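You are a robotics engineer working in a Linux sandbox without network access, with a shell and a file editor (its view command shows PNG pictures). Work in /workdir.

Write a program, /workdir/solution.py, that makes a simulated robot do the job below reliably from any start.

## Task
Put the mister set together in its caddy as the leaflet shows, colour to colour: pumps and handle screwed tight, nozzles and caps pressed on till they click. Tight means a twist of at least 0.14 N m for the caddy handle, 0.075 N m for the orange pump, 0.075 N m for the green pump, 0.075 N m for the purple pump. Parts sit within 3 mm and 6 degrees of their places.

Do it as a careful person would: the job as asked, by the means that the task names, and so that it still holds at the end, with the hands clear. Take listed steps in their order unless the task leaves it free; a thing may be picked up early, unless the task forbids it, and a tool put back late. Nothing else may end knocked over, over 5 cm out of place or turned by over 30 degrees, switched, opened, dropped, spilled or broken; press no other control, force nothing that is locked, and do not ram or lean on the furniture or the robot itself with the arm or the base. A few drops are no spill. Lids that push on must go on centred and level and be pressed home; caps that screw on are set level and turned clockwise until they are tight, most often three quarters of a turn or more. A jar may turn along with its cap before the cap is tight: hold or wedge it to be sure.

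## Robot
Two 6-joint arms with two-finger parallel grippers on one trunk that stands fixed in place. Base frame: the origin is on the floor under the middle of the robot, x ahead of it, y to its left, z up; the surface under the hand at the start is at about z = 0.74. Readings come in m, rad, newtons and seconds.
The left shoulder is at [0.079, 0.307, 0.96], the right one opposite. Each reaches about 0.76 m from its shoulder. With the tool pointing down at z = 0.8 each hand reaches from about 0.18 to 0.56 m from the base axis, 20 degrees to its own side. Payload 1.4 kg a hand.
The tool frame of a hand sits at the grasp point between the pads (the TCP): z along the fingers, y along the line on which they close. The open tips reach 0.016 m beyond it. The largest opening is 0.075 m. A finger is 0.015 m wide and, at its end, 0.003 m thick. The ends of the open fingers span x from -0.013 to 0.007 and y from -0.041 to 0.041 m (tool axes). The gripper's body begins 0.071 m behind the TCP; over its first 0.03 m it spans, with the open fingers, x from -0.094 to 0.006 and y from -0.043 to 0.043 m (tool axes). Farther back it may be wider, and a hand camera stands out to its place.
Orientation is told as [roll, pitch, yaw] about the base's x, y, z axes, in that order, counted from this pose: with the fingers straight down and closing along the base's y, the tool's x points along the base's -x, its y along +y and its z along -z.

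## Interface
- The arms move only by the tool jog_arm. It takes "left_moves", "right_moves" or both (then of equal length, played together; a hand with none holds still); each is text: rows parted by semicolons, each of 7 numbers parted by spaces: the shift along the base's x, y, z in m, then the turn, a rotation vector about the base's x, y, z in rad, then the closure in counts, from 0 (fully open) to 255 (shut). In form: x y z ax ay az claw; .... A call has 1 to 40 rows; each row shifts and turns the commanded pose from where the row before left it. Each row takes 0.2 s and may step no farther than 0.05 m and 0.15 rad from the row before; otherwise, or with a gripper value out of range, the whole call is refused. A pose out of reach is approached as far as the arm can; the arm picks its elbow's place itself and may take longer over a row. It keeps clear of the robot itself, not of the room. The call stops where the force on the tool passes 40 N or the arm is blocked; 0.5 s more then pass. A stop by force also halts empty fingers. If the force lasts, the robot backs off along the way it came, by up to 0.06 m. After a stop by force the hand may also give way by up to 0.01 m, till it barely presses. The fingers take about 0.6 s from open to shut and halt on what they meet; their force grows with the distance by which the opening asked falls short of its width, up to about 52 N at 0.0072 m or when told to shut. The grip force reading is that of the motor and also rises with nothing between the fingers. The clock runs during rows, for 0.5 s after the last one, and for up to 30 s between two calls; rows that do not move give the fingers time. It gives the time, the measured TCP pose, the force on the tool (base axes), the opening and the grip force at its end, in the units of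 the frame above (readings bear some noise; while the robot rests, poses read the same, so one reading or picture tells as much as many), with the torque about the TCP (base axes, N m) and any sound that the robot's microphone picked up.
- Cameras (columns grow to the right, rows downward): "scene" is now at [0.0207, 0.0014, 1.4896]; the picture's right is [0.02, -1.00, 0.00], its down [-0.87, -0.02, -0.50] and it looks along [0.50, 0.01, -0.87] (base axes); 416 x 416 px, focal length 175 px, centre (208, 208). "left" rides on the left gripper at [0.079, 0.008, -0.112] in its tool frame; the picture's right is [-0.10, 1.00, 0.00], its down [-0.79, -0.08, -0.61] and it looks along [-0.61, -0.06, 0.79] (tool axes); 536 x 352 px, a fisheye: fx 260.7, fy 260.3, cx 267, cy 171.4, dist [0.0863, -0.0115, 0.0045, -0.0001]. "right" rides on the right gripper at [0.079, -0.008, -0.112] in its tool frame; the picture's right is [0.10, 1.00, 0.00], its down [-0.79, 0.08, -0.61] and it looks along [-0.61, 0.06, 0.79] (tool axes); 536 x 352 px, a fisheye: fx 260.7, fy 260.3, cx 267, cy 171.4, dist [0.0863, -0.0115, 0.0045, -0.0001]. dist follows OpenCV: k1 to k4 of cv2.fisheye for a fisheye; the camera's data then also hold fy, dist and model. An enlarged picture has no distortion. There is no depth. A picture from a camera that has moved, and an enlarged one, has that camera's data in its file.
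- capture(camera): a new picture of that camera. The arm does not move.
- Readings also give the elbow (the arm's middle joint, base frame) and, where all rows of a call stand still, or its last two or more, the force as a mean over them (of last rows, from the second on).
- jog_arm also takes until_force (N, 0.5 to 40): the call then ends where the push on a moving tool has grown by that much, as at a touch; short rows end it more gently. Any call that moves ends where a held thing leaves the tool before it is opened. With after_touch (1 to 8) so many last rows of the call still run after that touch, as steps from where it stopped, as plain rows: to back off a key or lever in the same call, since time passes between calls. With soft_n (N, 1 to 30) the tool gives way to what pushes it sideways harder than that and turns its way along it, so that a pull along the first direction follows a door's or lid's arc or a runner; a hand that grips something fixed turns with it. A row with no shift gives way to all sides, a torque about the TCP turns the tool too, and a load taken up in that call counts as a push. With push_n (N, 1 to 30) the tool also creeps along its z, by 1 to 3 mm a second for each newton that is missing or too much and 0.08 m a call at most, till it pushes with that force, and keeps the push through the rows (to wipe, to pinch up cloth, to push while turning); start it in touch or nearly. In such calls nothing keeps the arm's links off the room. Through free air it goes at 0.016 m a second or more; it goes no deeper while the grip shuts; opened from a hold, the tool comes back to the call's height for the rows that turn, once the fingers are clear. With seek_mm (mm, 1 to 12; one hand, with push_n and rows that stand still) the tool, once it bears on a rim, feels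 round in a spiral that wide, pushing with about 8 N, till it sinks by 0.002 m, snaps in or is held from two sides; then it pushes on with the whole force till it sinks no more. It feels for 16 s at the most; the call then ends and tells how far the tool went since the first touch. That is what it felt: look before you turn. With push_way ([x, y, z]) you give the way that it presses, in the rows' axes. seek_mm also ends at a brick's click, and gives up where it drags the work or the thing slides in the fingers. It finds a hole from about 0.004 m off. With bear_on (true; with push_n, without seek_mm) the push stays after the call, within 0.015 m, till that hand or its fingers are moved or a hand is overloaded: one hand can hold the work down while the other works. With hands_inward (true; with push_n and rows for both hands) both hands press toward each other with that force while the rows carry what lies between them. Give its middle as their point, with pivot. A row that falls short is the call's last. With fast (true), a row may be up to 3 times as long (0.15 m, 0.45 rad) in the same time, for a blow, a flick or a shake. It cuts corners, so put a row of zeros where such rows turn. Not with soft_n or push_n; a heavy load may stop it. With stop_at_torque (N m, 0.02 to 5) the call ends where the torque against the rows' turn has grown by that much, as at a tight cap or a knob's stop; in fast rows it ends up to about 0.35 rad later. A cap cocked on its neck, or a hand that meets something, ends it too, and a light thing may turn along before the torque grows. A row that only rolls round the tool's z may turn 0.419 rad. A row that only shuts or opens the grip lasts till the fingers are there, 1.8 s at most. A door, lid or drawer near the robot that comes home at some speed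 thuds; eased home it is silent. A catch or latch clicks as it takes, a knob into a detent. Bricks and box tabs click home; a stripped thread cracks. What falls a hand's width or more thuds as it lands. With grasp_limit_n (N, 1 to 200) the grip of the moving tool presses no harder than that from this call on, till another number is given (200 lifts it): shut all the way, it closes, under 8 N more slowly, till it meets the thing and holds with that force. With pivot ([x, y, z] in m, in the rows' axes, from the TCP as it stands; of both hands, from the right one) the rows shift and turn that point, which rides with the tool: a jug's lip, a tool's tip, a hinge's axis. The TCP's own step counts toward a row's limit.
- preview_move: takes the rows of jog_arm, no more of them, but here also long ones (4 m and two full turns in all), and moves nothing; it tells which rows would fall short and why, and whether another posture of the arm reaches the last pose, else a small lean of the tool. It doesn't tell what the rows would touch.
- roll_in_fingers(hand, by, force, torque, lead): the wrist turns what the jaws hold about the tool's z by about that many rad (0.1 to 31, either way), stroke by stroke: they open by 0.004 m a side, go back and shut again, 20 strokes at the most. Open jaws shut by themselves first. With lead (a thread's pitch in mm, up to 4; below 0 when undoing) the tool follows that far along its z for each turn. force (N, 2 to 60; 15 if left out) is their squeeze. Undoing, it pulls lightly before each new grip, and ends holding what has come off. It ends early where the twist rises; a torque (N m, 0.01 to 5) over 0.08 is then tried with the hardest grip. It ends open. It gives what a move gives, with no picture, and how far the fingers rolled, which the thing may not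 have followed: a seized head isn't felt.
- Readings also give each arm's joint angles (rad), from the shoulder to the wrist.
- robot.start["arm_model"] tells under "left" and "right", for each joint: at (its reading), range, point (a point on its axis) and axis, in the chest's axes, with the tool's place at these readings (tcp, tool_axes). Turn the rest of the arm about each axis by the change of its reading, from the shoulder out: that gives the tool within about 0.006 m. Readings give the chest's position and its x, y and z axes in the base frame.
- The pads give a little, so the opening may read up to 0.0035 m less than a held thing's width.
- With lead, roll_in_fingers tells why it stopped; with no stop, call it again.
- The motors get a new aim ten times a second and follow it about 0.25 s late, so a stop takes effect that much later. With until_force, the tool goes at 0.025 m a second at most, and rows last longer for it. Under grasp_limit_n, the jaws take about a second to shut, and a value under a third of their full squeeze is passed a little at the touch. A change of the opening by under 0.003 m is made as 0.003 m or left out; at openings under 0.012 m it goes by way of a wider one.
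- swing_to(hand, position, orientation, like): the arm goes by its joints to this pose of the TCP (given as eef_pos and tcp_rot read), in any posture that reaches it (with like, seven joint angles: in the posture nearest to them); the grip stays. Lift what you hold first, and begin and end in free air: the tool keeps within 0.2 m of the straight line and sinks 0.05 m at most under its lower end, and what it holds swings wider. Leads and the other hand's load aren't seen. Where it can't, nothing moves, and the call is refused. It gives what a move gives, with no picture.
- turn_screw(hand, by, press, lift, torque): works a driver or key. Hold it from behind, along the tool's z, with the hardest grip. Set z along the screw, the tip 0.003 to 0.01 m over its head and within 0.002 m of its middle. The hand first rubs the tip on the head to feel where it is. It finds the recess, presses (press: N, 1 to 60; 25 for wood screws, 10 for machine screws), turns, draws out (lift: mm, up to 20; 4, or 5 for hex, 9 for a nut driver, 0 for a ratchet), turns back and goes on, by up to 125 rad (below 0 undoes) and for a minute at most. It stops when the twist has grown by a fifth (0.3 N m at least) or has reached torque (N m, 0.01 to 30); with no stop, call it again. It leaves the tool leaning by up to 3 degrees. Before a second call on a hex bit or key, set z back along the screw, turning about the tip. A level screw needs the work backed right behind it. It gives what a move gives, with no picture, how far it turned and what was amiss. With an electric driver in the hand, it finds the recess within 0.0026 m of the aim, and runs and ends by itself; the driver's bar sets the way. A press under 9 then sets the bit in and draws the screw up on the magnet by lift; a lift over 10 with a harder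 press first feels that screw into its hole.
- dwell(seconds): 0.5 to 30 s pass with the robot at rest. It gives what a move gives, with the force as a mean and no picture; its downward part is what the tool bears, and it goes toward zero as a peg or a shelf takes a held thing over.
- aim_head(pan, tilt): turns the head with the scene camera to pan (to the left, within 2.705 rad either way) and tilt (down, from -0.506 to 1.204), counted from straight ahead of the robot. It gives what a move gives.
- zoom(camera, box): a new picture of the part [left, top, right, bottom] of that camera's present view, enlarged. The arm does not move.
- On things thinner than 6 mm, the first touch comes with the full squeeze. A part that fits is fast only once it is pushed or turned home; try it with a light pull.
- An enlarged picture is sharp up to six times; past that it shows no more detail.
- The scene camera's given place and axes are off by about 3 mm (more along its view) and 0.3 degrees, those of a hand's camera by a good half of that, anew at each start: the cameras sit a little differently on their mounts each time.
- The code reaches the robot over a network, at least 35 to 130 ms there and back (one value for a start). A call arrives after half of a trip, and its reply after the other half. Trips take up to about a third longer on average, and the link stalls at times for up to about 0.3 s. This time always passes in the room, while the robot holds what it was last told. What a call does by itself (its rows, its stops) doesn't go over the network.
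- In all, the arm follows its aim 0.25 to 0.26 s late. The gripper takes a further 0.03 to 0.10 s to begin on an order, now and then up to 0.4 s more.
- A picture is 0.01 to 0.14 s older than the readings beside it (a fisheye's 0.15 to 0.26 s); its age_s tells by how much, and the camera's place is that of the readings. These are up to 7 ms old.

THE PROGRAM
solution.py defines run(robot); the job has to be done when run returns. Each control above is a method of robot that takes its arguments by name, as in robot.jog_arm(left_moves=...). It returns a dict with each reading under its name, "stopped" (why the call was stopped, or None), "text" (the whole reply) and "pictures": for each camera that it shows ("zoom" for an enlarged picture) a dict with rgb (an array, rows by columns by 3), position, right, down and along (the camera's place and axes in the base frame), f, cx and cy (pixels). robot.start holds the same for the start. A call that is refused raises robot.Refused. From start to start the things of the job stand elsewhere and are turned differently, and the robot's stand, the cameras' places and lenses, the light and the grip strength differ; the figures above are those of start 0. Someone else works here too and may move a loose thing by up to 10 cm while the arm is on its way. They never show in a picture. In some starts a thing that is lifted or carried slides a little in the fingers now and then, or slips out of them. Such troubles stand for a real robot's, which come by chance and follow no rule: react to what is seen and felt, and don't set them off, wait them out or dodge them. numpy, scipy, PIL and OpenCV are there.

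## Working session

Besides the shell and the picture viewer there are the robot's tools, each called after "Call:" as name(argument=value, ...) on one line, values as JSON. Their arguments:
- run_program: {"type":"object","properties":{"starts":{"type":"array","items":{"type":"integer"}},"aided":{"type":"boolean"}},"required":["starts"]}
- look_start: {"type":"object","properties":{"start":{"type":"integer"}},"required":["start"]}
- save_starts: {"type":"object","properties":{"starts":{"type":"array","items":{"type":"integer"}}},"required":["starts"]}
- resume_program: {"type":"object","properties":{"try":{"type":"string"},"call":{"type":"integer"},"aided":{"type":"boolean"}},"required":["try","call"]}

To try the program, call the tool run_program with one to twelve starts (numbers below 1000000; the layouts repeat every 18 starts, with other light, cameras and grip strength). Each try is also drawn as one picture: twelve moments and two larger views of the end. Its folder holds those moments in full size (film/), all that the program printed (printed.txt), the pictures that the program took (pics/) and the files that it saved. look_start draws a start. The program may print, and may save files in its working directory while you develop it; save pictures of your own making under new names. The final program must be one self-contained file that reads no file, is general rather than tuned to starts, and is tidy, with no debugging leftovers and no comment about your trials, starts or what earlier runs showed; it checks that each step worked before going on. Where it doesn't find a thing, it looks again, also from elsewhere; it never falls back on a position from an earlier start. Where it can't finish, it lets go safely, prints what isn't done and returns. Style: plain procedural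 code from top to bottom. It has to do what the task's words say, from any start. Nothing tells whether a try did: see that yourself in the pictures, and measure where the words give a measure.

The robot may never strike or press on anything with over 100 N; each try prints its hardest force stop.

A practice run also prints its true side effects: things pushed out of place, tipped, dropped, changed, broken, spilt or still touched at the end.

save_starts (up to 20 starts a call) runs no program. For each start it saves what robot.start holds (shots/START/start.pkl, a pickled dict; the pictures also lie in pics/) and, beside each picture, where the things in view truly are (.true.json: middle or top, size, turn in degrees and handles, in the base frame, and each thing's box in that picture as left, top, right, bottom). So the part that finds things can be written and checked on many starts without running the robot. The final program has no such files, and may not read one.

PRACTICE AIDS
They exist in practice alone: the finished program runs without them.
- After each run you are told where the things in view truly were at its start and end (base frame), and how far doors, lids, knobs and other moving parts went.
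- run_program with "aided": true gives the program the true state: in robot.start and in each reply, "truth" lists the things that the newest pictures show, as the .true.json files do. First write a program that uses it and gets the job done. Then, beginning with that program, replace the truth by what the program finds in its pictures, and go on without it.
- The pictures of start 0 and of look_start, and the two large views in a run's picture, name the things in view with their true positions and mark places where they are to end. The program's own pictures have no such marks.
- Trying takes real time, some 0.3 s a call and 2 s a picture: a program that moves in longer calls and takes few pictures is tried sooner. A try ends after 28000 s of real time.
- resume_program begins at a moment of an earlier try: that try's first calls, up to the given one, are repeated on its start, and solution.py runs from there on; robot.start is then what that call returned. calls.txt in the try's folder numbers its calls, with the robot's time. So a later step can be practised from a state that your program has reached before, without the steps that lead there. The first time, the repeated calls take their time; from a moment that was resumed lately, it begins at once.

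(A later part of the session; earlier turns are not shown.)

```bash
cd /workdir && wc -l src/*.py tools/*.py exp/*.py
```

```text
    72 src/dev.py
    58 src/devhook.py
    41 src/kin.py
   217 src/p1_geometry.py
   154 src/p2_motion.py
   101 src/p3_shapes.py
   166 src/p4_vision.py
    94 src/p5_calibration.py
   148 src/p6_planning.py
   126 src/p7_handling.py
   123 src/p8_assembly.py
    23 src/p9_survey.py
    33 src/vis.py
    10 tools/build.py
    14 tools/lay.py
     8 tools/lib.py
    15 tools/mont.py
    83 exp/common.py
    13 exp/e1.py
    30 exp/e10.py
    25 exp/e11.py
    30 exp/e12.py
    41 exp/e13.py
    39 exp/e14.py
    13 exp/e15.py
    27 exp/e16.py
    48 exp/e17.py
     9 exp/e18.py
    17 exp/e2.py
    18 exp/e3.py
    22 exp/e4.py
    18 exp/e5.py
    20 exp/e6.py
    34 exp/e7.py
    24 exp/e8.py
    32 exp/e9.py
  1946 total
```

```bash
cd /workdir && cat src/p1_geometry.py src/p2_motion.py
```

```text
"""Put the mister set together in its caddy, in the order of the leaflet.

Lengths are in metres and poses are 4 x 4 matrices. A part's pose has its origin at the part's foot and its z along
the part's axis. "Motor" angles are those that the robot reads; "link" angles include the calibrated errors.
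"""
import itertools

import cv2
import numpy as np
from scipy.optimize import least_squares
from scipy.spatial.transform import Rotation

HANDS = ('left', 'right')
COLOURS = ('orange', 'green', 'purple')
MM = 0.001
UP = np.array([0.0, 0.0, 1.0])
FINGERS_DOWN = np.diag([-1.0, 1.0, -1.0, 1.0])

world = {}   # the robot, its last reading, the table and its map
arms = {}    # for each hand: kinematics, calibration, command, grip and load
things = {}  # for each name: kind, colour, pose and state


class Trouble(Exception):
    """A step did not go as it should."""


class Stopped(Trouble):
    """The robot ended a move early."""


# ---------------------------------------------------------------- poses

def shift(vector):
    pose = np.eye(4)
    pose[:3, 3] = vector
    return pose


def turn(vector):
    pose = np.eye(4)
    pose[:3, :3] = cv2.Rodrigues(np.asarray(vector, float))[0]
    return pose


def nudge(six):
    """The pose given by a shift and a rotation vector."""
    return shift(six[:3]) @ turn(six[3:])


def rotation_vector(pose):
    return Rotation.from_matrix(pose[..., :3, :3]).as_rotvec()


def six_of(pose):
    return np.concatenate([pose[..., :3, 3], rotation_vector(pose)], axis=-1)


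def inverse(pose):
    return np.linalg.inv(pose)


def apply(pose, points):
    return np.asarray(points) @ pose[:3, :3].T + pose[:3, 3]


def unit(vector):
    return vector / np.maximum(length(vector), 1e-12)[..., None]


def length(vector):
    return np.linalg.norm(vector, axis=-1)


def angle_between(a, b):
    return float(np.arctan2(length(np.cross(a, b)), np.dot(a, b)))


def swing(a, b):
    """The shortest turn that takes direction a to direction b."""
    axis = np.cross(a, b)
    if length(axis) < 1e-9:
        axis = np.cross(a, [0.6, 0.8, 0.0])
    return turn(unit(axis) * angle_between(a, b))


def about(point, motion):
    return shift(point) @ motion @ shift(-np.asarray(point))


def heading(vector):
    return float(np.arctan2(vector[1], vector[0]))


def level(yaw):
    return np.array([np.cos(yaw), np.sin(yaw), 0.0])


def tool_pose(position, yaw, tilt=0.0):
    """Fingers down, leaning towards yaw by tilt; the jaws close level and the camera is on the side away from yaw."""
    return shift(position) @ turn(UP * yaw) @ turn([0, -tilt, 0]) @ FINGERS_DOWN


def between(a, b, share):
    pose = turn(rotation_vector(b @ inverse(a)) * share) @ a
    pose[:3, 3] = a[:3, 3] + (b[:3, 3] - a[:3, 3]) * share
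    return pose


# ---------------------------------------------------------------- arm kinematics

JOINTS = [0, 1, 3, 4, 5, 6]
SQUARE = np.array([0, 0, np.pi / 2, np.pi / 2, np.pi / 2, 0])


def build_arm(start, hand):
    model = start['arm_model'][hand]
    chest = np.array(start['chest position'])
    point = np.array(model['point'])[JOINTS] + chest
    axis = unit(np.array(model['axis'])[JOINTS])
    twist = np.zeros((6, 4, 4))
    for i in range(6):
        twist[i, :3, :3] = np.cross(np.eye(3), axis[i])
        twist[i, :3, 3] = np.cross(point[i], axis[i])
    tool = shift(np.array(model['tcp']) + chest)
    tool[:3, :3] = Rotation.from_matrix(np.array(model['tool_axes']).T).as_matrix()
    arm = dict(at=np.array(model['at'])[JOINTS], range=np.array(model['range'])[JOINTS], point=point, axis=axis,
               twist=twist, tool=tool)
    arm['square'] = chain(arm, SQUARE)
    return arm


def chain(arm, q):
    """The tool's pose and the joints' points and axes at the angles q, which may be a stack."""
    q = np.asarray(q)
    pose = np.broadcast_to(np.eye(4), q.shape[:-1] + (4, 4))
    points, axes = [], []
    for i, twist in enumerate(arm['twist']):
        points.append(pose[..., :3, :3] @ arm['point'][i] + pose[..., :3, 3])
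        axes.append(pose[..., :3, :3] @ arm['axis'][i])
        angle = (q[..., i] - arm['at'][i])[..., None, None]
        pose = pose @ (np.eye(4) + np.sin(angle) * twist + (1 - np.cos(angle)) * (twist @ twist))
    return pose @ arm['tool'], np.stack(points, -2), np.stack(axes, -2)


def jacobian(arm, q, point):
    _, points, axes = chain(arm, q)
    return np.vstack([np.cross(axes, point - points).T, axes.T])


def link_angles(arm, pose):
    """The elbow-up angles for a pose or a stack of poses, and how far (rad) they stay from every limit."""
    tool, point, axis = arm['square']
    wrist_in_tool = apply(inverse(tool), [point[5, 0], point[5, 1], point[4, 2]])
    wrist = pose[..., :3, :3] @ wrist_in_tool + pose[..., :3, 3] - point[0]
    azimuth = np.arctan2(wrist[..., 1], wrist[..., 0])
    out = np.stack([np.cos(azimuth), np.sin(azimuth), 0 * azimuth], -1)
    along = pose[..., :3, 2]
    side = np.arcsin(np.clip((along * np.cross(UP, out)).sum(-1), -1, 1))
    pitch = np.arctan2((along * out).sum(-1), -along[..., 2])
    shoulder, upper, fore, drop = point[1] - point[0], point[2] - point[1], point[3] - point[2], point[3, 2] - point[4, 2]
    a, b = np.hypot(upper[0], upper[2]), np.hypot(fore[0], fore[2])
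    r = length(wrist[..., :2]) - drop * np.sin(pitch) - shoulder[0]
    z = wrist[..., 2] + drop * np.cos(pitch) - shoulder[2]
    span, lean = np.hypot(r, z), np.arctan2(r, z)
    at_shoulder = np.arccos(np.clip((a * a + span * span - b * b) / (2 * a * span), -1, 1))
    at_wrist = np.arccos(np.clip((b * b + span * span - a * a) / (2 * b * span), -1, 1))
    q2 = lean - at_shoulder - np.arctan2(upper[0], upper[2])
    q3 = lean + at_wrist - np.arctan2(fore[0], fore[2]) + np.pi / 2 - q2
    x0 = -(np.cos(pitch)[..., None] * out + np.sin(pitch)[..., None] * UP)
    roll = np.arctan2((np.cross(x0, pose[..., :3, 0]) * along).sum(-1), (x0 * pose[..., :3, 0]).sum(-1))
    q = np.stack([azimuth * np.sign(axis[0, 2]), q2, q3, np.pi - pitch - q2 - q3,
                  np.pi / 2 + side * np.sign(axis[4, 0]), -roll * np.sign(axis[5, 2])], -1)
    room = np.minimum(q - arm['range'][:, 0], arm['range'][:, 1] - q).min(-1)
    return q, np.minimum(room, np.where(span < a + b, (at_shoulder + at_wrist) / 2 - 0.03, a + b - span - 0.03))


def weight_torque(arm, q):
    """Roughly the torque (N m) of the arm's own weight on each joint."""
    pose, points, axes = chain(arm, q)
    torque = np.zeros(np.shape(q))
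    centres = [(points[..., i, :] + points[..., i + 1, :]) / 2 for i in (1, 2, 3)]
    centres.append(points[..., 5, :] + 0.02 * pose[..., :3, 2])
    for centre, weight, joints in zip(centres, (14.0, 10.0, 8.0, 8.0), (2, 3, 4, 6)):
        moment = (np.cross(centre[..., None, :] - points, -weight * UP) * axes).sum(-1)
        torque[..., :joints] += moment[..., :joints]
    return torque


def joint_error(arm, q, slack, errors):
    """Link angles less motor angles: fixed offsets, sag under weight, and play on the side that slack tells."""
    return errors[:6] + errors[6:12] * weight_torque(arm, q) - errors[12:18] * slack


def base_error(arm, errors):
    return about(arm['point'][0], nudge(errors[24:30]))


def motor_angles(hand, pose):
    """The motor angles that truly bring the tool to a pose, and their room to the limits."""
    arm = arms[hand]
    q, room = link_angles(arm, inverse(base_error(arm, arm['errors'])) @ pose)
    motor = q - joint_error(arm, q, 0.0, arm['errors'])
    return motor, np.minimum(room, np.minimum(motor - arm['range'][:, 0], arm['range'][:, 1] - motor).min(-1))


def tool_at(hand, q, slack=0.0, errors=None):
    """Where the tool truly is at these motor angles."""
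    arm = arms[hand]
    errors = arm['errors'] if errors is None else errors
    return base_error(arm, errors) @ chain(arm, q + joint_error(arm, q, slack, errors))[0]


def tool_now(hand):
    return tool_at(hand, arms[hand]['q'], arms[hand]['slack'])


# ---------------------------------------------------------------- readings and motion

STIFFNESS = np.array([80.0, 80.0, 80.0, 12.0, 10.0, 10.0])         # N m per rad of each joint's servo
FRICTION_BAND = np.array([3.5, 11.0, 9.5, 6.0, 5.0, 6.0]) / 1000   # rad by which a moving joint trails its command
PLAY = 0.003
FULL_OPENING = 0.075


def read_pose(reading, hand):
    pose = shift(reading[hand + '_eef_pos'])
    pose[:3, :3] = Rotation.from_euler('xyz', reading[hand + '_tcp_rot']).as_matrix()
    return pose @ FINGERS_DOWN


def take_reading(reading):
    """Keep a reply: the motor angles, sharpened by the tool's pose, and the side on which each joint's play lies."""
    world['reading'] = reading
    for hand, arm in arms.items():
        q = np.array(reading[hand + '_joint angles'])[JOINTS]
        pose, seen = chain(arm, q)[0], read_pose(reading, hand)
        weight = np.array([10.0, 10.0, 10.0, 2.0, 2.0, 2.0])
        gap = np.r_[seen[:3, 3] - pose[:3, 3], rotation_vector(seen @ inverse(pose))] * weight
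        slope = jacobian(arm, q, pose[:3, 3]) * weight[:, None]
        q = q + np.linalg.solve(slope.T @ slope + np.eye(6), slope.T @ gap)
        arm['slack'] = np.clip(arm['slack'] + (q - arm.get('q', q)) / PLAY, -1, 1)
        arm['q'] = q
        arm['width'] = reading[hand + '_gripper_width']
        if arm['load']:
            things[arm['load']]['pose'] = tool_now(hand) @ arm['hold']
    return reading


def relax(hand):
    """Set the command to where the arm is, after a move that ended early."""
    arm = arms[hand]
    arm['aim'] = np.clip(arm['q'], arm['range'][:, 0] + 0.02, arm['range'][:, 1] - 0.02)
    pose = arm['command'] = chain(arm, arm['aim'])[0]
    angles = Rotation.from_matrix((pose @ FINGERS_DOWN)[:3, :3]).as_euler('xyz')
    take_reading(world['robot'].swing_to(hand=hand, position=pose[:3, 3].tolist(), orientation=angles.tolist(),
                                         like=np.insert(arm['aim'], 2, 0.0).tolist()))


def send(hand, aims, **options):
    """Command a list of motor angles, a row for each, splitting steps that would be too long."""
    arm = arms[hand]
    points = [arm['aim']]
    for aim in np.clip(aims, arm['range'][:, 0] + 0.012, arm['range'][:, 1] - 0.012):
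        ends = chain(arm, np.array([points[-1], aim]))[0]
        size = max(length(ends[1, :3, 3] - ends[0, :3, 3]) / 0.044, length(rotation_vector(ends[1] @ inverse(ends[0]))) / 0.135,
                   np.abs(aim - points[-1]).max() / 0.2)
        points.extend(np.linspace(points[-1], aim, int(size) + 2)[1:])
    rows = []
    for pose in chain(arm, np.array(points[1:]))[0]:
        # The robot rounds its rows, so each row makes up for what the last one left over.
        move = np.round(pose[:3, 3] - arm['command'][:3, 3], 4)
        spin = np.round(rotation_vector(pose @ inverse(arm['command'])), 4)
        arm['command'] = shift(move) @ about(arm['command'][:3, 3], turn(spin)) @ arm['command']
        rows.append('%.4f %.4f %.4f %.4f %.4f %.4f %d' % (*move, *spin, arm['claw']))
    for first in range(0, len(rows), 40):
        reading = take_reading(world['robot'].jog_arm(**{hand + '_moves': ';'.join(rows[first:first + 40])}, **options))
        if reading['stopped'] or hand + ' hand out of reach' in reading['text']:
            relax(hand)
            raise Stopped('the %s arm stopped: %s' % (hand, reading['stopped'] or 'out of reach'))
    arm['aim'] = np.array(points[-1])
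    return reading


def follow(hand, path, pace=1.0, learn=True, extra=0.0):
    """Move smoothly through motor angles, leading each joint by its friction. Pace 1 is about 0.17 m a second."""
    arm = arms[hand]
    corners = np.vstack([arm['q'], path])
    fine = np.vstack([np.linspace(a, b, 8, endpoint=False) for a, b in zip(corners, corners[1:])] + [corners[-1]])
    poses = chain(arm, fine)[0]
    cost = np.maximum(length(np.diff(poses[:, :3, 3], axis=0)) / 0.036,
                      length(rotation_vector(poses[1:] @ inverse(poses[:-1]))) / 0.115) / pace
    run_length = np.r_[0, np.cumsum(cost + 1e-9)]
    count = int(np.ceil(run_length[-1]))
    speeds = np.ones(1) if count < 2 else np.r_[0.5, np.ones(count - 1), 0.5, 0.2]
    marks = np.cumsum(speeds) / speeds.sum() * run_length[-1]
    points = np.array([np.interp(marks, run_length, fine[:, j]) for j in range(6)]).T
    way = np.clip(np.diff(np.vstack([arm['q'], points]), axis=0) / (0.001 * speeds[:, None]), -1, 1)
    before = arm['q']
    reading = send(hand, points + arm['band'] * way - arm['bias'] + extra)
    if learn:
        miss = np.clip(arm['q'] - points[-1], -0.02, 0.02) * (np.abs(arm['q'] - before) > 0.01) * (np.abs(way[-1]) == 1)
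        arm['bias'] = arm['bias'] + 0.25 * miss
        arm['band'] = np.clip(arm['band'] - 0.1 * miss * way[-1], 0.4 * FRICTION_BAND, 2.5 * FRICTION_BAND)
    return reading


def line(hand, start, goal):
    """Motor angles along the straight line between two poses."""
    count = int(max(length(goal[:3, 3] - start[:3, 3]) / 0.012, length(rotation_vector(goal @ inverse(start))) / 0.08)) + 1
    return motor_angles(hand, np.array([between(start, goal, (k + 1) / count) for k in range(count)]))


def glide(hand, goal, pace=0.5, **options):
    """Move the tool along a straight line to a pose."""
    path, room = line(hand, tool_now(hand), goal)
    if room[-1] < -0.035:
        raise Trouble('a pose is out of reach of the %s arm' % hand)
    return follow(hand, path, pace, **options)


def rest(hand, rows=1, **options):
    return send(hand, [arms[hand]['aim']] * rows, **options)


def open_to(hand, width):
    arms[hand]['claw'] = int(np.clip(round(255 * (1 - width / FULL_OPENING)), 0, 255))
    rest(hand, 2)


def squeeze(hand, force):
    """Shut the fingers with a limited force and give the width that they stop at."""
    arms[hand]['claw'] = 255
    rest(hand, 4, grasp_limit_n=force)
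    return arms[hand]['width']


def descent(hand, goal, drop):
    """Motor angles straight down to a pose, 3 mm apart."""
    heights = np.linspace(drop, 0, int(round(drop / (3 * MM))) + 1)
    return motor_angles(hand, np.array([shift(UP * height) @ goal for height in heights]))[0]


def lead_down(hand, goal):
    """By how much the command must lead the joints against their friction on the way down to a pose."""
    path = descent(hand, goal, 12 * MM)
    return FRICTION_BAND * np.clip((path[-1] - path[0]) / 0.004, -1, 1) * [0, 1, 1, 1, 0, 0]


def plunge(hand, goal, drop, lead):
    """Rise above a pose and come straight down to it without a halt, so that no joint sticks."""
    path = descent(hand, goal, drop)
    return send(hand, [path[0] - lead, path[0] - lead, path[0] + lead / 2, *(path[1:] + lead)])


def bearing(hand, q, point, force):
    """By how much the command must lead the motor angles q for a point of the tool to bear down with a force."""
    return jacobian(arms[hand], q, apply(tool_at(hand, q), point))[:3].T @ (-UP * force) / STIFFNESS


def sink(hand, depth, point, force):
    """Go on straight down from where the command stands, then bear down with a force at a point of the tool."""
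    arm = arms[hand]
    start = tool_now(hand)
    depths = np.linspace(0, depth, int(abs(depth) / (2.5 * MM)) + 2)
    path = motor_angles(hand, np.array([shift(-UP * d) @ start for d in depths]))[0]
    aims = arm['aim'] + path[1:] - path[0]
    load = bearing(hand, path[-1], point, force)
    return send(hand, [*aims, *np.linspace(aims[-1], aims[-1] + load, int(force / 3) + 2)[1:]])
```

```bash
cd /workdir && cat src/p3_shapes.py src/p4_vision.py
```

```text
# ---------------------------------------------------------------- shapes

# Round parts: the profile as (height, radius), the rims that show as lines, and the heights of the coloured stretch.
SHAPES = {
    'bottle': dict(profile=[(0, 16.3), (1.7, 17.8), (63.5, 17.8), (68.4, 16.2), (72, 12), (72, 8.6), (81, 8.6), (83.7, 7.6)],
                   rims=[(83.7, 6.5)], coloured=(0, 72)),
    'cap': dict(profile=[(0, 13.45), (25.35, 13.45), (27.85, 12.55)], rims=[], coloured=(0, 28)),
    'nozzle': dict(profile=[(0, 7.07), (13.1, 7.07), (13.7, 6.9)], rims=[], coloured=(0, 14)),
    'pump': dict(profile=[(1, 1.5), (35.6, 1.5), (42.8, 3.9), (56, 3.9), (56, 13.45), (69.4, 13.45), (71, 13),
                          (71, 10.2), (78.4, 10.2), (78.4, 1.75), (86.9, 1.75)], rims=[], coloured=(56, 71)),
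    'funnel': dict(profile=[(0, 3), (2, 4), (10.3, 4), (30.9, 18), (41, 18)], rims=[(41, 17)], coloured=None),
    'handle': dict(profile=[(0, 13), (1, 13), (7.9, 8.55), (13, 8.55), (13, 3.95), (116.9, 3.95), (116.9, 8.6), (122.5, 14),
                            (139.3, 14), (141.5, 12.8)], rims=[], coloured=(117, 142)),
}
for _shape in SHAPES.values():
    _shape['profile'] = np.array(_shape['profile']) * MM
    _shape['rims'] = np.array(_shape['rims']).reshape(-1, 2) * MM
    _shape['height'], _shape['radius'] = _shape['profile'].max(0)

# The caddy and the rack are blocks: half length, half width and height.
BLOCKS = {'caddy': np.array([76, 76, 26]) * MM, 'rack': np.array([115, 40, 70]) * MM}
CADDY_TOP = BLOCKS['caddy'][2]
SOCKETS = {'orange': (39 * MM, 39 * MM), 'green': (39 * MM, -39 * MM), 'purple': (-39 * MM, -39 * MM)}
FUNNEL_HOLE = (-39 * MM, 39 * MM)
RING_RADIUS, RING_TOP, HOLE_RADIUS = 25.4 * MM, CADDY_TOP + 0.6 * MM, 4.9 * MM
DISC_RADIUS, DISC_TOP = 14 * MM, CADDY_TOP + 2.4 * MM

FINGER_TIP = 16 * MM
# A finger's section at heights above the grasp point: its back and front along the tool's x, and its thickness.
FINGER = np.array([(-16, -12, 4, 3), (0, -26, 5, 5), (12, -38, 5, 7), (48, -85, 6, 20), (66, -90, 6, 26)]) * MM


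def distance_to(thing, points):
    """Roughly the distance from points to a thing; below zero inside it."""
    local = apply(inverse(thing['pose']), points)
    if thing['kind'] in BLOCKS:
        size = BLOCKS[thing['kind']]
        out = np.abs(local - UP * size[2] / 2) - size * [1, 1, 0.5]
        return length(np.maximum(out, 0)) + np.minimum(out.max(-1), 0)
    profile = SHAPES[thing['kind']]['profile']
    z, r = local[..., 2], length(local[..., :2])
    best = np.full(z.shape, np.inf)
    for (z0, r0), (z1, r1) in zip(profile, profile[1:]):
        if z1 > z0:
            across, along = r - np.interp(z, [z0, z1], [r0, r1]), np.maximum(z0 - z, z - z1)
            best = np.minimum(best, np.where(along > 0, np.hypot(np.maximum(across, 0), along), across))
    return best


def behind_fingers(hand, eye, points):
    """Which points the hand's fingers hide, or nearly hide, from its camera."""
    to_tool = inverse(tool_now(hand))
    eye, points = apply(to_tool, eye), apply(to_tool, points)
    heights = np.arange(-FINGER_TIP - MM, 66 * MM, 1.5 * MM)
    share = (-heights - eye[2]) / np.maximum(points[:, 2:] - eye[2], 1e-6)
    x, y = (eye[i] + share * (points[:, i:i + 1] - eye[i]) for i in (0, 1))
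    back, front, thick = (np.interp(heights, FINGER[:, 0], FINGER[:, i]) for i in (1, 2, 3))
    out = np.abs(y) - arms[hand]['width'] / 2
    return ((share < 1) & (x > back - MM) & (x < front + MM) & (out > -0.8 * MM) & (out < thick + 2 * MM)).any(1)


def ring(centre, radius, spacing):
    """Points on a level circle, and its tangents."""
    angle = np.linspace(0, 2 * np.pi, max(12, int(2 * np.pi * radius / spacing)), endpoint=False)
    out = np.c_[np.cos(angle), np.sin(angle), 0 * angle]
    return centre + radius * out, np.cross(UP, out)


def stroke(a, b, spacing):
    """Points on a straight stretch, and its tangents."""
    count = max(1, int(length(b - a) / spacing))
    return a + (np.arange(count)[:, None] + 0.5) / count * (b - a), np.tile(unit(b - a), (count, 1))


def outline(kind, eye, spacing):
    """Points and tangents of the lines that a thing shows to an eye, all in the thing's own frame."""
    if kind in BLOCKS:
        x, y, top = BLOCKS[kind]
        lines = [stroke(np.array([-0.8 * x, side * y, top]), np.array([0.8 * x, side * y, top]), 2 * spacing) for side in (-1, 1)]
        lines += [stroke(np.array([side * x, -0.8 * y, top]), np.array([side * x, 0.8 * y, top]), 2 * spacing) for side in (-1, 1)]
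        lines += [ring([*place, RING_TOP], RING_RADIUS, spacing) for place in SOCKETS.values()]
        lines += [ring([*FUNNEL_HOLE, top], HOLE_RADIUS, spacing), ring(UP * DISC_TOP, DISC_RADIUS, spacing)]
        return [np.vstack(column) for column in zip(*lines)]
    profile = SHAPES[kind]['profile']
    lines = [ring(UP * z, r, spacing) for z, r in SHAPES[kind]['rims']]
    closed = np.vstack([[0, 0], profile, [profile[-1, 0], 0]])
    for before, (z, r), after in zip(closed, closed[1:], closed[2:]):
        points, tangents = ring(UP * z, r, spacing)
        sight = eye - points
        facing = [(sight * (np.cross(tangents, UP) * dz - UP * dr)).sum(1) > 0 for dz, dr in ((z, r) - before, after - (z, r))]
        keep = facing[0] != facing[1]
        lines.append((points[keep], tangents[keep]))
    for (z0, r0), (z1, r1) in zip(profile, profile[1:]):
        if z1 - z0 > 1.5 * MM:
            cosine = (r0 + (r1 - r0) / (z1 - z0) * (eye[2] - z0)) / max(length(eye[:2]), 1e-6)
            for side in (-1, 1) if abs(cosine) < 1 else ():
                out = level(heading(eye) + side * np.arccos(cosine))
                lines.append(stroke(out * r0 + UP * z0, out * r1 + UP * z1, spacing))
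    return [np.vstack(column) for column in zip(*lines)]


# ---------------------------------------------------------------- pictures and fitting shapes to them

SIGHT_STEPS = np.r_[np.arange(1.2, 30, 1.2), np.arange(30, 180, 3.0)] * MM


def camera_pose(picture):
    pose = shift(picture['position'])
    pose[:3, :3] = Rotation.from_matrix(np.array([picture['right'], picture['down'], picture['along']]).T).as_matrix()
    return pose


def camera_now(camera):
    if camera == 'scene':
        return world['scene fix'] @ camera_pose(world['lens']['scene'])
    return tool_now(camera) @ arms[camera]['mount'] @ nudge(arms[camera]['errors'][18:24])


def project(view, points):
    local = apply(view['to camera'], points)
    return local[..., :2] / np.maximum(local[..., 2:], 1e-3) * view['f'] + view['centre']


def rays(view, pixels):
    pixels = (np.asarray(pixels, float) - view['centre']) / view['f']
    return np.concatenate([pixels, np.ones_like(pixels[..., :1])], -1) @ view['to camera'][:3, :3]


def on_level(view, pixels, height):
    """Where the rays through pixels meet a level plane."""
    ray = rays(view, pixels)
    return view['eye'] + ray * ((height - view['eye'][2]) / np.minimum(ray[..., 2:], -1e-3))


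def in_picture(view, pixels, border=3):
    return (pixels > border).all(-1) & (pixels < np.array(view['rgb'].shape[1::-1]) - 1 - border).all(-1)


def with_shades(view):
    """Add a smoothed picture, and its logarithmic hue and brightness, whose steps count alike in light and shade."""
    view['smooth'] = cv2.GaussianBlur(view['rgb'].astype(np.float32), (0, 0), 0.9)
    shades = np.log(view['smooth'] + 12)
    grey = shades.mean(2, keepdims=True)
    view['shades'] = np.dstack([2.5 * (shades - grey), grey])
    return view


def look(camera, point, radius):
    """An enlarged picture of the ball of this radius round a point."""
    lens = world['lens'][camera]
    local = apply(inverse(camera_now(camera)), point)
    off_axis = angle_between(local, UP)
    if camera == 'scene':
        bend, half = np.tan(min(off_axis, 1.2)), radius / max(local[2], 0.1) * lens['f']
    else:
        bend = off_axis * (1 + sum(k * off_axis ** (2 * i + 2) for i, k in enumerate(lens['dist'])))
        half = np.arctan(radius / length(local)) * lens['f']
    size = np.array(lens['rgb'].shape[1::-1])
    half = np.clip(half, 30, size[1] / 2)
    middle = np.clip(unit(local[:2]) * bend * lens['f'] + [lens['cx'], lens['cy']], half, size - half)
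    box = [int(v) for v in np.r_[middle - half, middle + half]]
    picture = world['robot'].zoom(camera=camera, box=box)['pictures']['zoom']
    pose = camera_now(camera)
    return with_shades({'camera': camera, 'rgb': picture['rgb'], 'f': picture['f'], 'eye': pose[:3, 3],
                        'centre': np.array([picture['cx'], picture['cy']]) - 0.5, 'to camera': inverse(pose)})


def hidden(view, points, solids, margin):
    """Which points lie behind one of the solids or behind the camera's own fingers."""
    sight = points[:, None] + unit(view['eye'] - points)[:, None] * SIGHT_STEPS[:, None]
    out = np.zeros(len(points), bool)
    for solid in solids:
        if distance_to(solid, sight[::4, ::4]).min(initial=1.0) < 0.02:
            out |= (distance_to(solid, sight) < margin).any(1)
    if view['camera'] != 'scene':
        out |= behind_fingers(view['camera'], view['eye'], points)
    return out


def visible_lines(view, pieces, pose, others):
    """The lines that a rigid group of pieces (kind, pose in the group) shows at a pose, in the group's frame."""
    spacing = 6 * length(pose[:3, 3] - view['eye']) / view['f']
    points, tangents = [], []
    for kind, inner in pieces:
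        local, tangent = outline(kind, apply(inverse(pose @ inner), view['eye']), spacing)
        points.append(apply(inner, local))
        tangents.append(tangent @ inner[:3, :3].T)
    points, tangents = np.vstack(points), np.vstack(tangents)
    placed = apply(pose, points)
    keep = in_picture(view, project(view, placed))
    own = [dict(kind=kind, pose=pose @ inner) for kind, inner in pieces if kind not in BLOCKS]
    keep[keep] = ~hidden(view, placed[keep], own, -0.15 * MM)
    keep[keep] = ~hidden(view, placed[keep], others, 1.0 * MM)
    return points[keep], tangents[keep]


def pixels_and_normals(view, pose, points, tangents):
    pixels = project(view, apply(pose, points))
    along = unit(project(view, apply(pose, points + 1e-4 * tangents)) - pixels)
    return pixels, np.c_[along[:, 1], -along[:, 0]]


def sample(image, pixels):
    pixels = pixels.astype(np.float32)
    return cv2.remap(image, pixels[..., 0], pixels[..., 1], cv2.INTER_LINEAR, borderMode=cv2.BORDER_REPLICATE)


def find_edges(view, pixels, normals, reach):
    """For each pixel, how far along its normal the clearest edge lies, and whether there is one."""
    offsets = np.arange(-reach - 1.5, reach + 1.6, 0.5)
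    colours = sample(view['smooth'], pixels[:, None] + offsets[:, None] * normals[:, None])
    steps = (colours[:, 4:] - colours[:, :-4]) / (colours.mean(1, keepdims=True) + 12)
    grey = steps.mean(2, keepdims=True)
    change = np.hypot(2.5 * length(steps - grey), grey[..., 0])
    before, middle, after, offsets = change[:, :-2], change[:, 1:-1], change[:, 2:], offsets[3:-3]
    peaks = middle * (middle >= before) * (middle >= after)
    pick = np.arange(len(pixels)), np.argmax(peaks * np.exp(-0.5 * (offsets / reach) ** 2), 1)
    bend = np.minimum(before[pick] - 2 * middle[pick] + after[pick], -1e-9)
    return offsets[pick[1]] + 0.25 * np.clip((before[pick] - after[pick]) / bend, -1, 1), peaks[pick] > 0.05


def best_slide(view, pixels, normals, reach):
    """The shift in the picture, within reach, that lays lines on the most edges."""
    step = max(1.0, reach / 16)
    shades = cv2.GaussianBlur(view['shades'], (0, 0), step)
    slides = np.array([s for s in itertools.product(np.arange(-reach, reach + step, step), repeat=2) if np.hypot(*s) <= reach])
    thin = max(1, len(pixels) // 150)
    spots, across = pixels[::thin] + slides[:, None], normals[::thin] * 1.5 * step
    change = length(sample(shades, spots + across) - sample(shades, spots - across))
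    score = np.tanh(change / 0.3).mean(1) * (1 - 0.15 * (length(slides) / reach) ** 2)
    return slides[np.argmax(score)]


def fit(view, pieces, pose, frame, spread, reach, others=()):
    """Fit a group of pieces to a picture's edges, starting within reach of a pose.

    The group may shift along and turn about the axes of frame, by about spread. Gives the pose, the share of its
    lines that lie on edges, and the covariance of the six changes.
    """
    spread = np.asarray(spread, float)
    to_frame = inverse(frame) @ pose
    points, tangents = visible_lines(view, pieces, pose, others)
    if len(points) < 15:
        return pose, 0.0, np.diag(spread ** 2)
    pixels, normals = pixels_and_normals(view, pose, points, tangents)
    slide = best_slide(view, pixels, normals, max(3.0, reach * view['f'] / length(pose[:3, 3] - view['eye'])))
    change = np.zeros(6)
    for search in (None, 12, 9, 7, 5, 4, 3, 2.5, 2.5):
        now = frame @ nudge(change * spread) @ to_frame
        if search in (12, 7, 3):
            points, tangents = visible_lines(view, pieces, now, others)
            if len(points) < 15:
                return pose, 0.0, np.diag(spread ** 2)
        pixels, normals = pixels_and_normals(view, now, points, tangents)
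        found, good = (normals @ slide, np.ones(len(points), bool)) if search is None else find_edges(view, pixels, normals, search)
        edges = pixels + found[:, None] * normals
        for _ in range(3):
            trials = [frame @ nudge((change + 1e-3 * e) * spread) @ to_frame for e in np.vstack([np.zeros(6), np.eye(6)])]
            gaps = np.array([((project(view, apply(trial, points)) - edges) * normals).sum(1) for trial in trials])
            slope = (gaps[1:] - gaps[0]).T / 1e-3
            weight = good / (1 + (gaps[0] / (0.35 * (search or 100))) ** 2) * min(1.0, 60 / len(points))
            information = slope.T @ (slope * weight[:, None]) + np.eye(6)
            change = change - np.linalg.solve(information, slope.T @ (weight * gaps[0]) + change)
    share = float(np.mean(good & (np.abs(gaps[0]) < 1.5)))
    return frame @ nudge(change * spread) @ to_frame, share, inverse(information) * np.outer(spread, spread)
```

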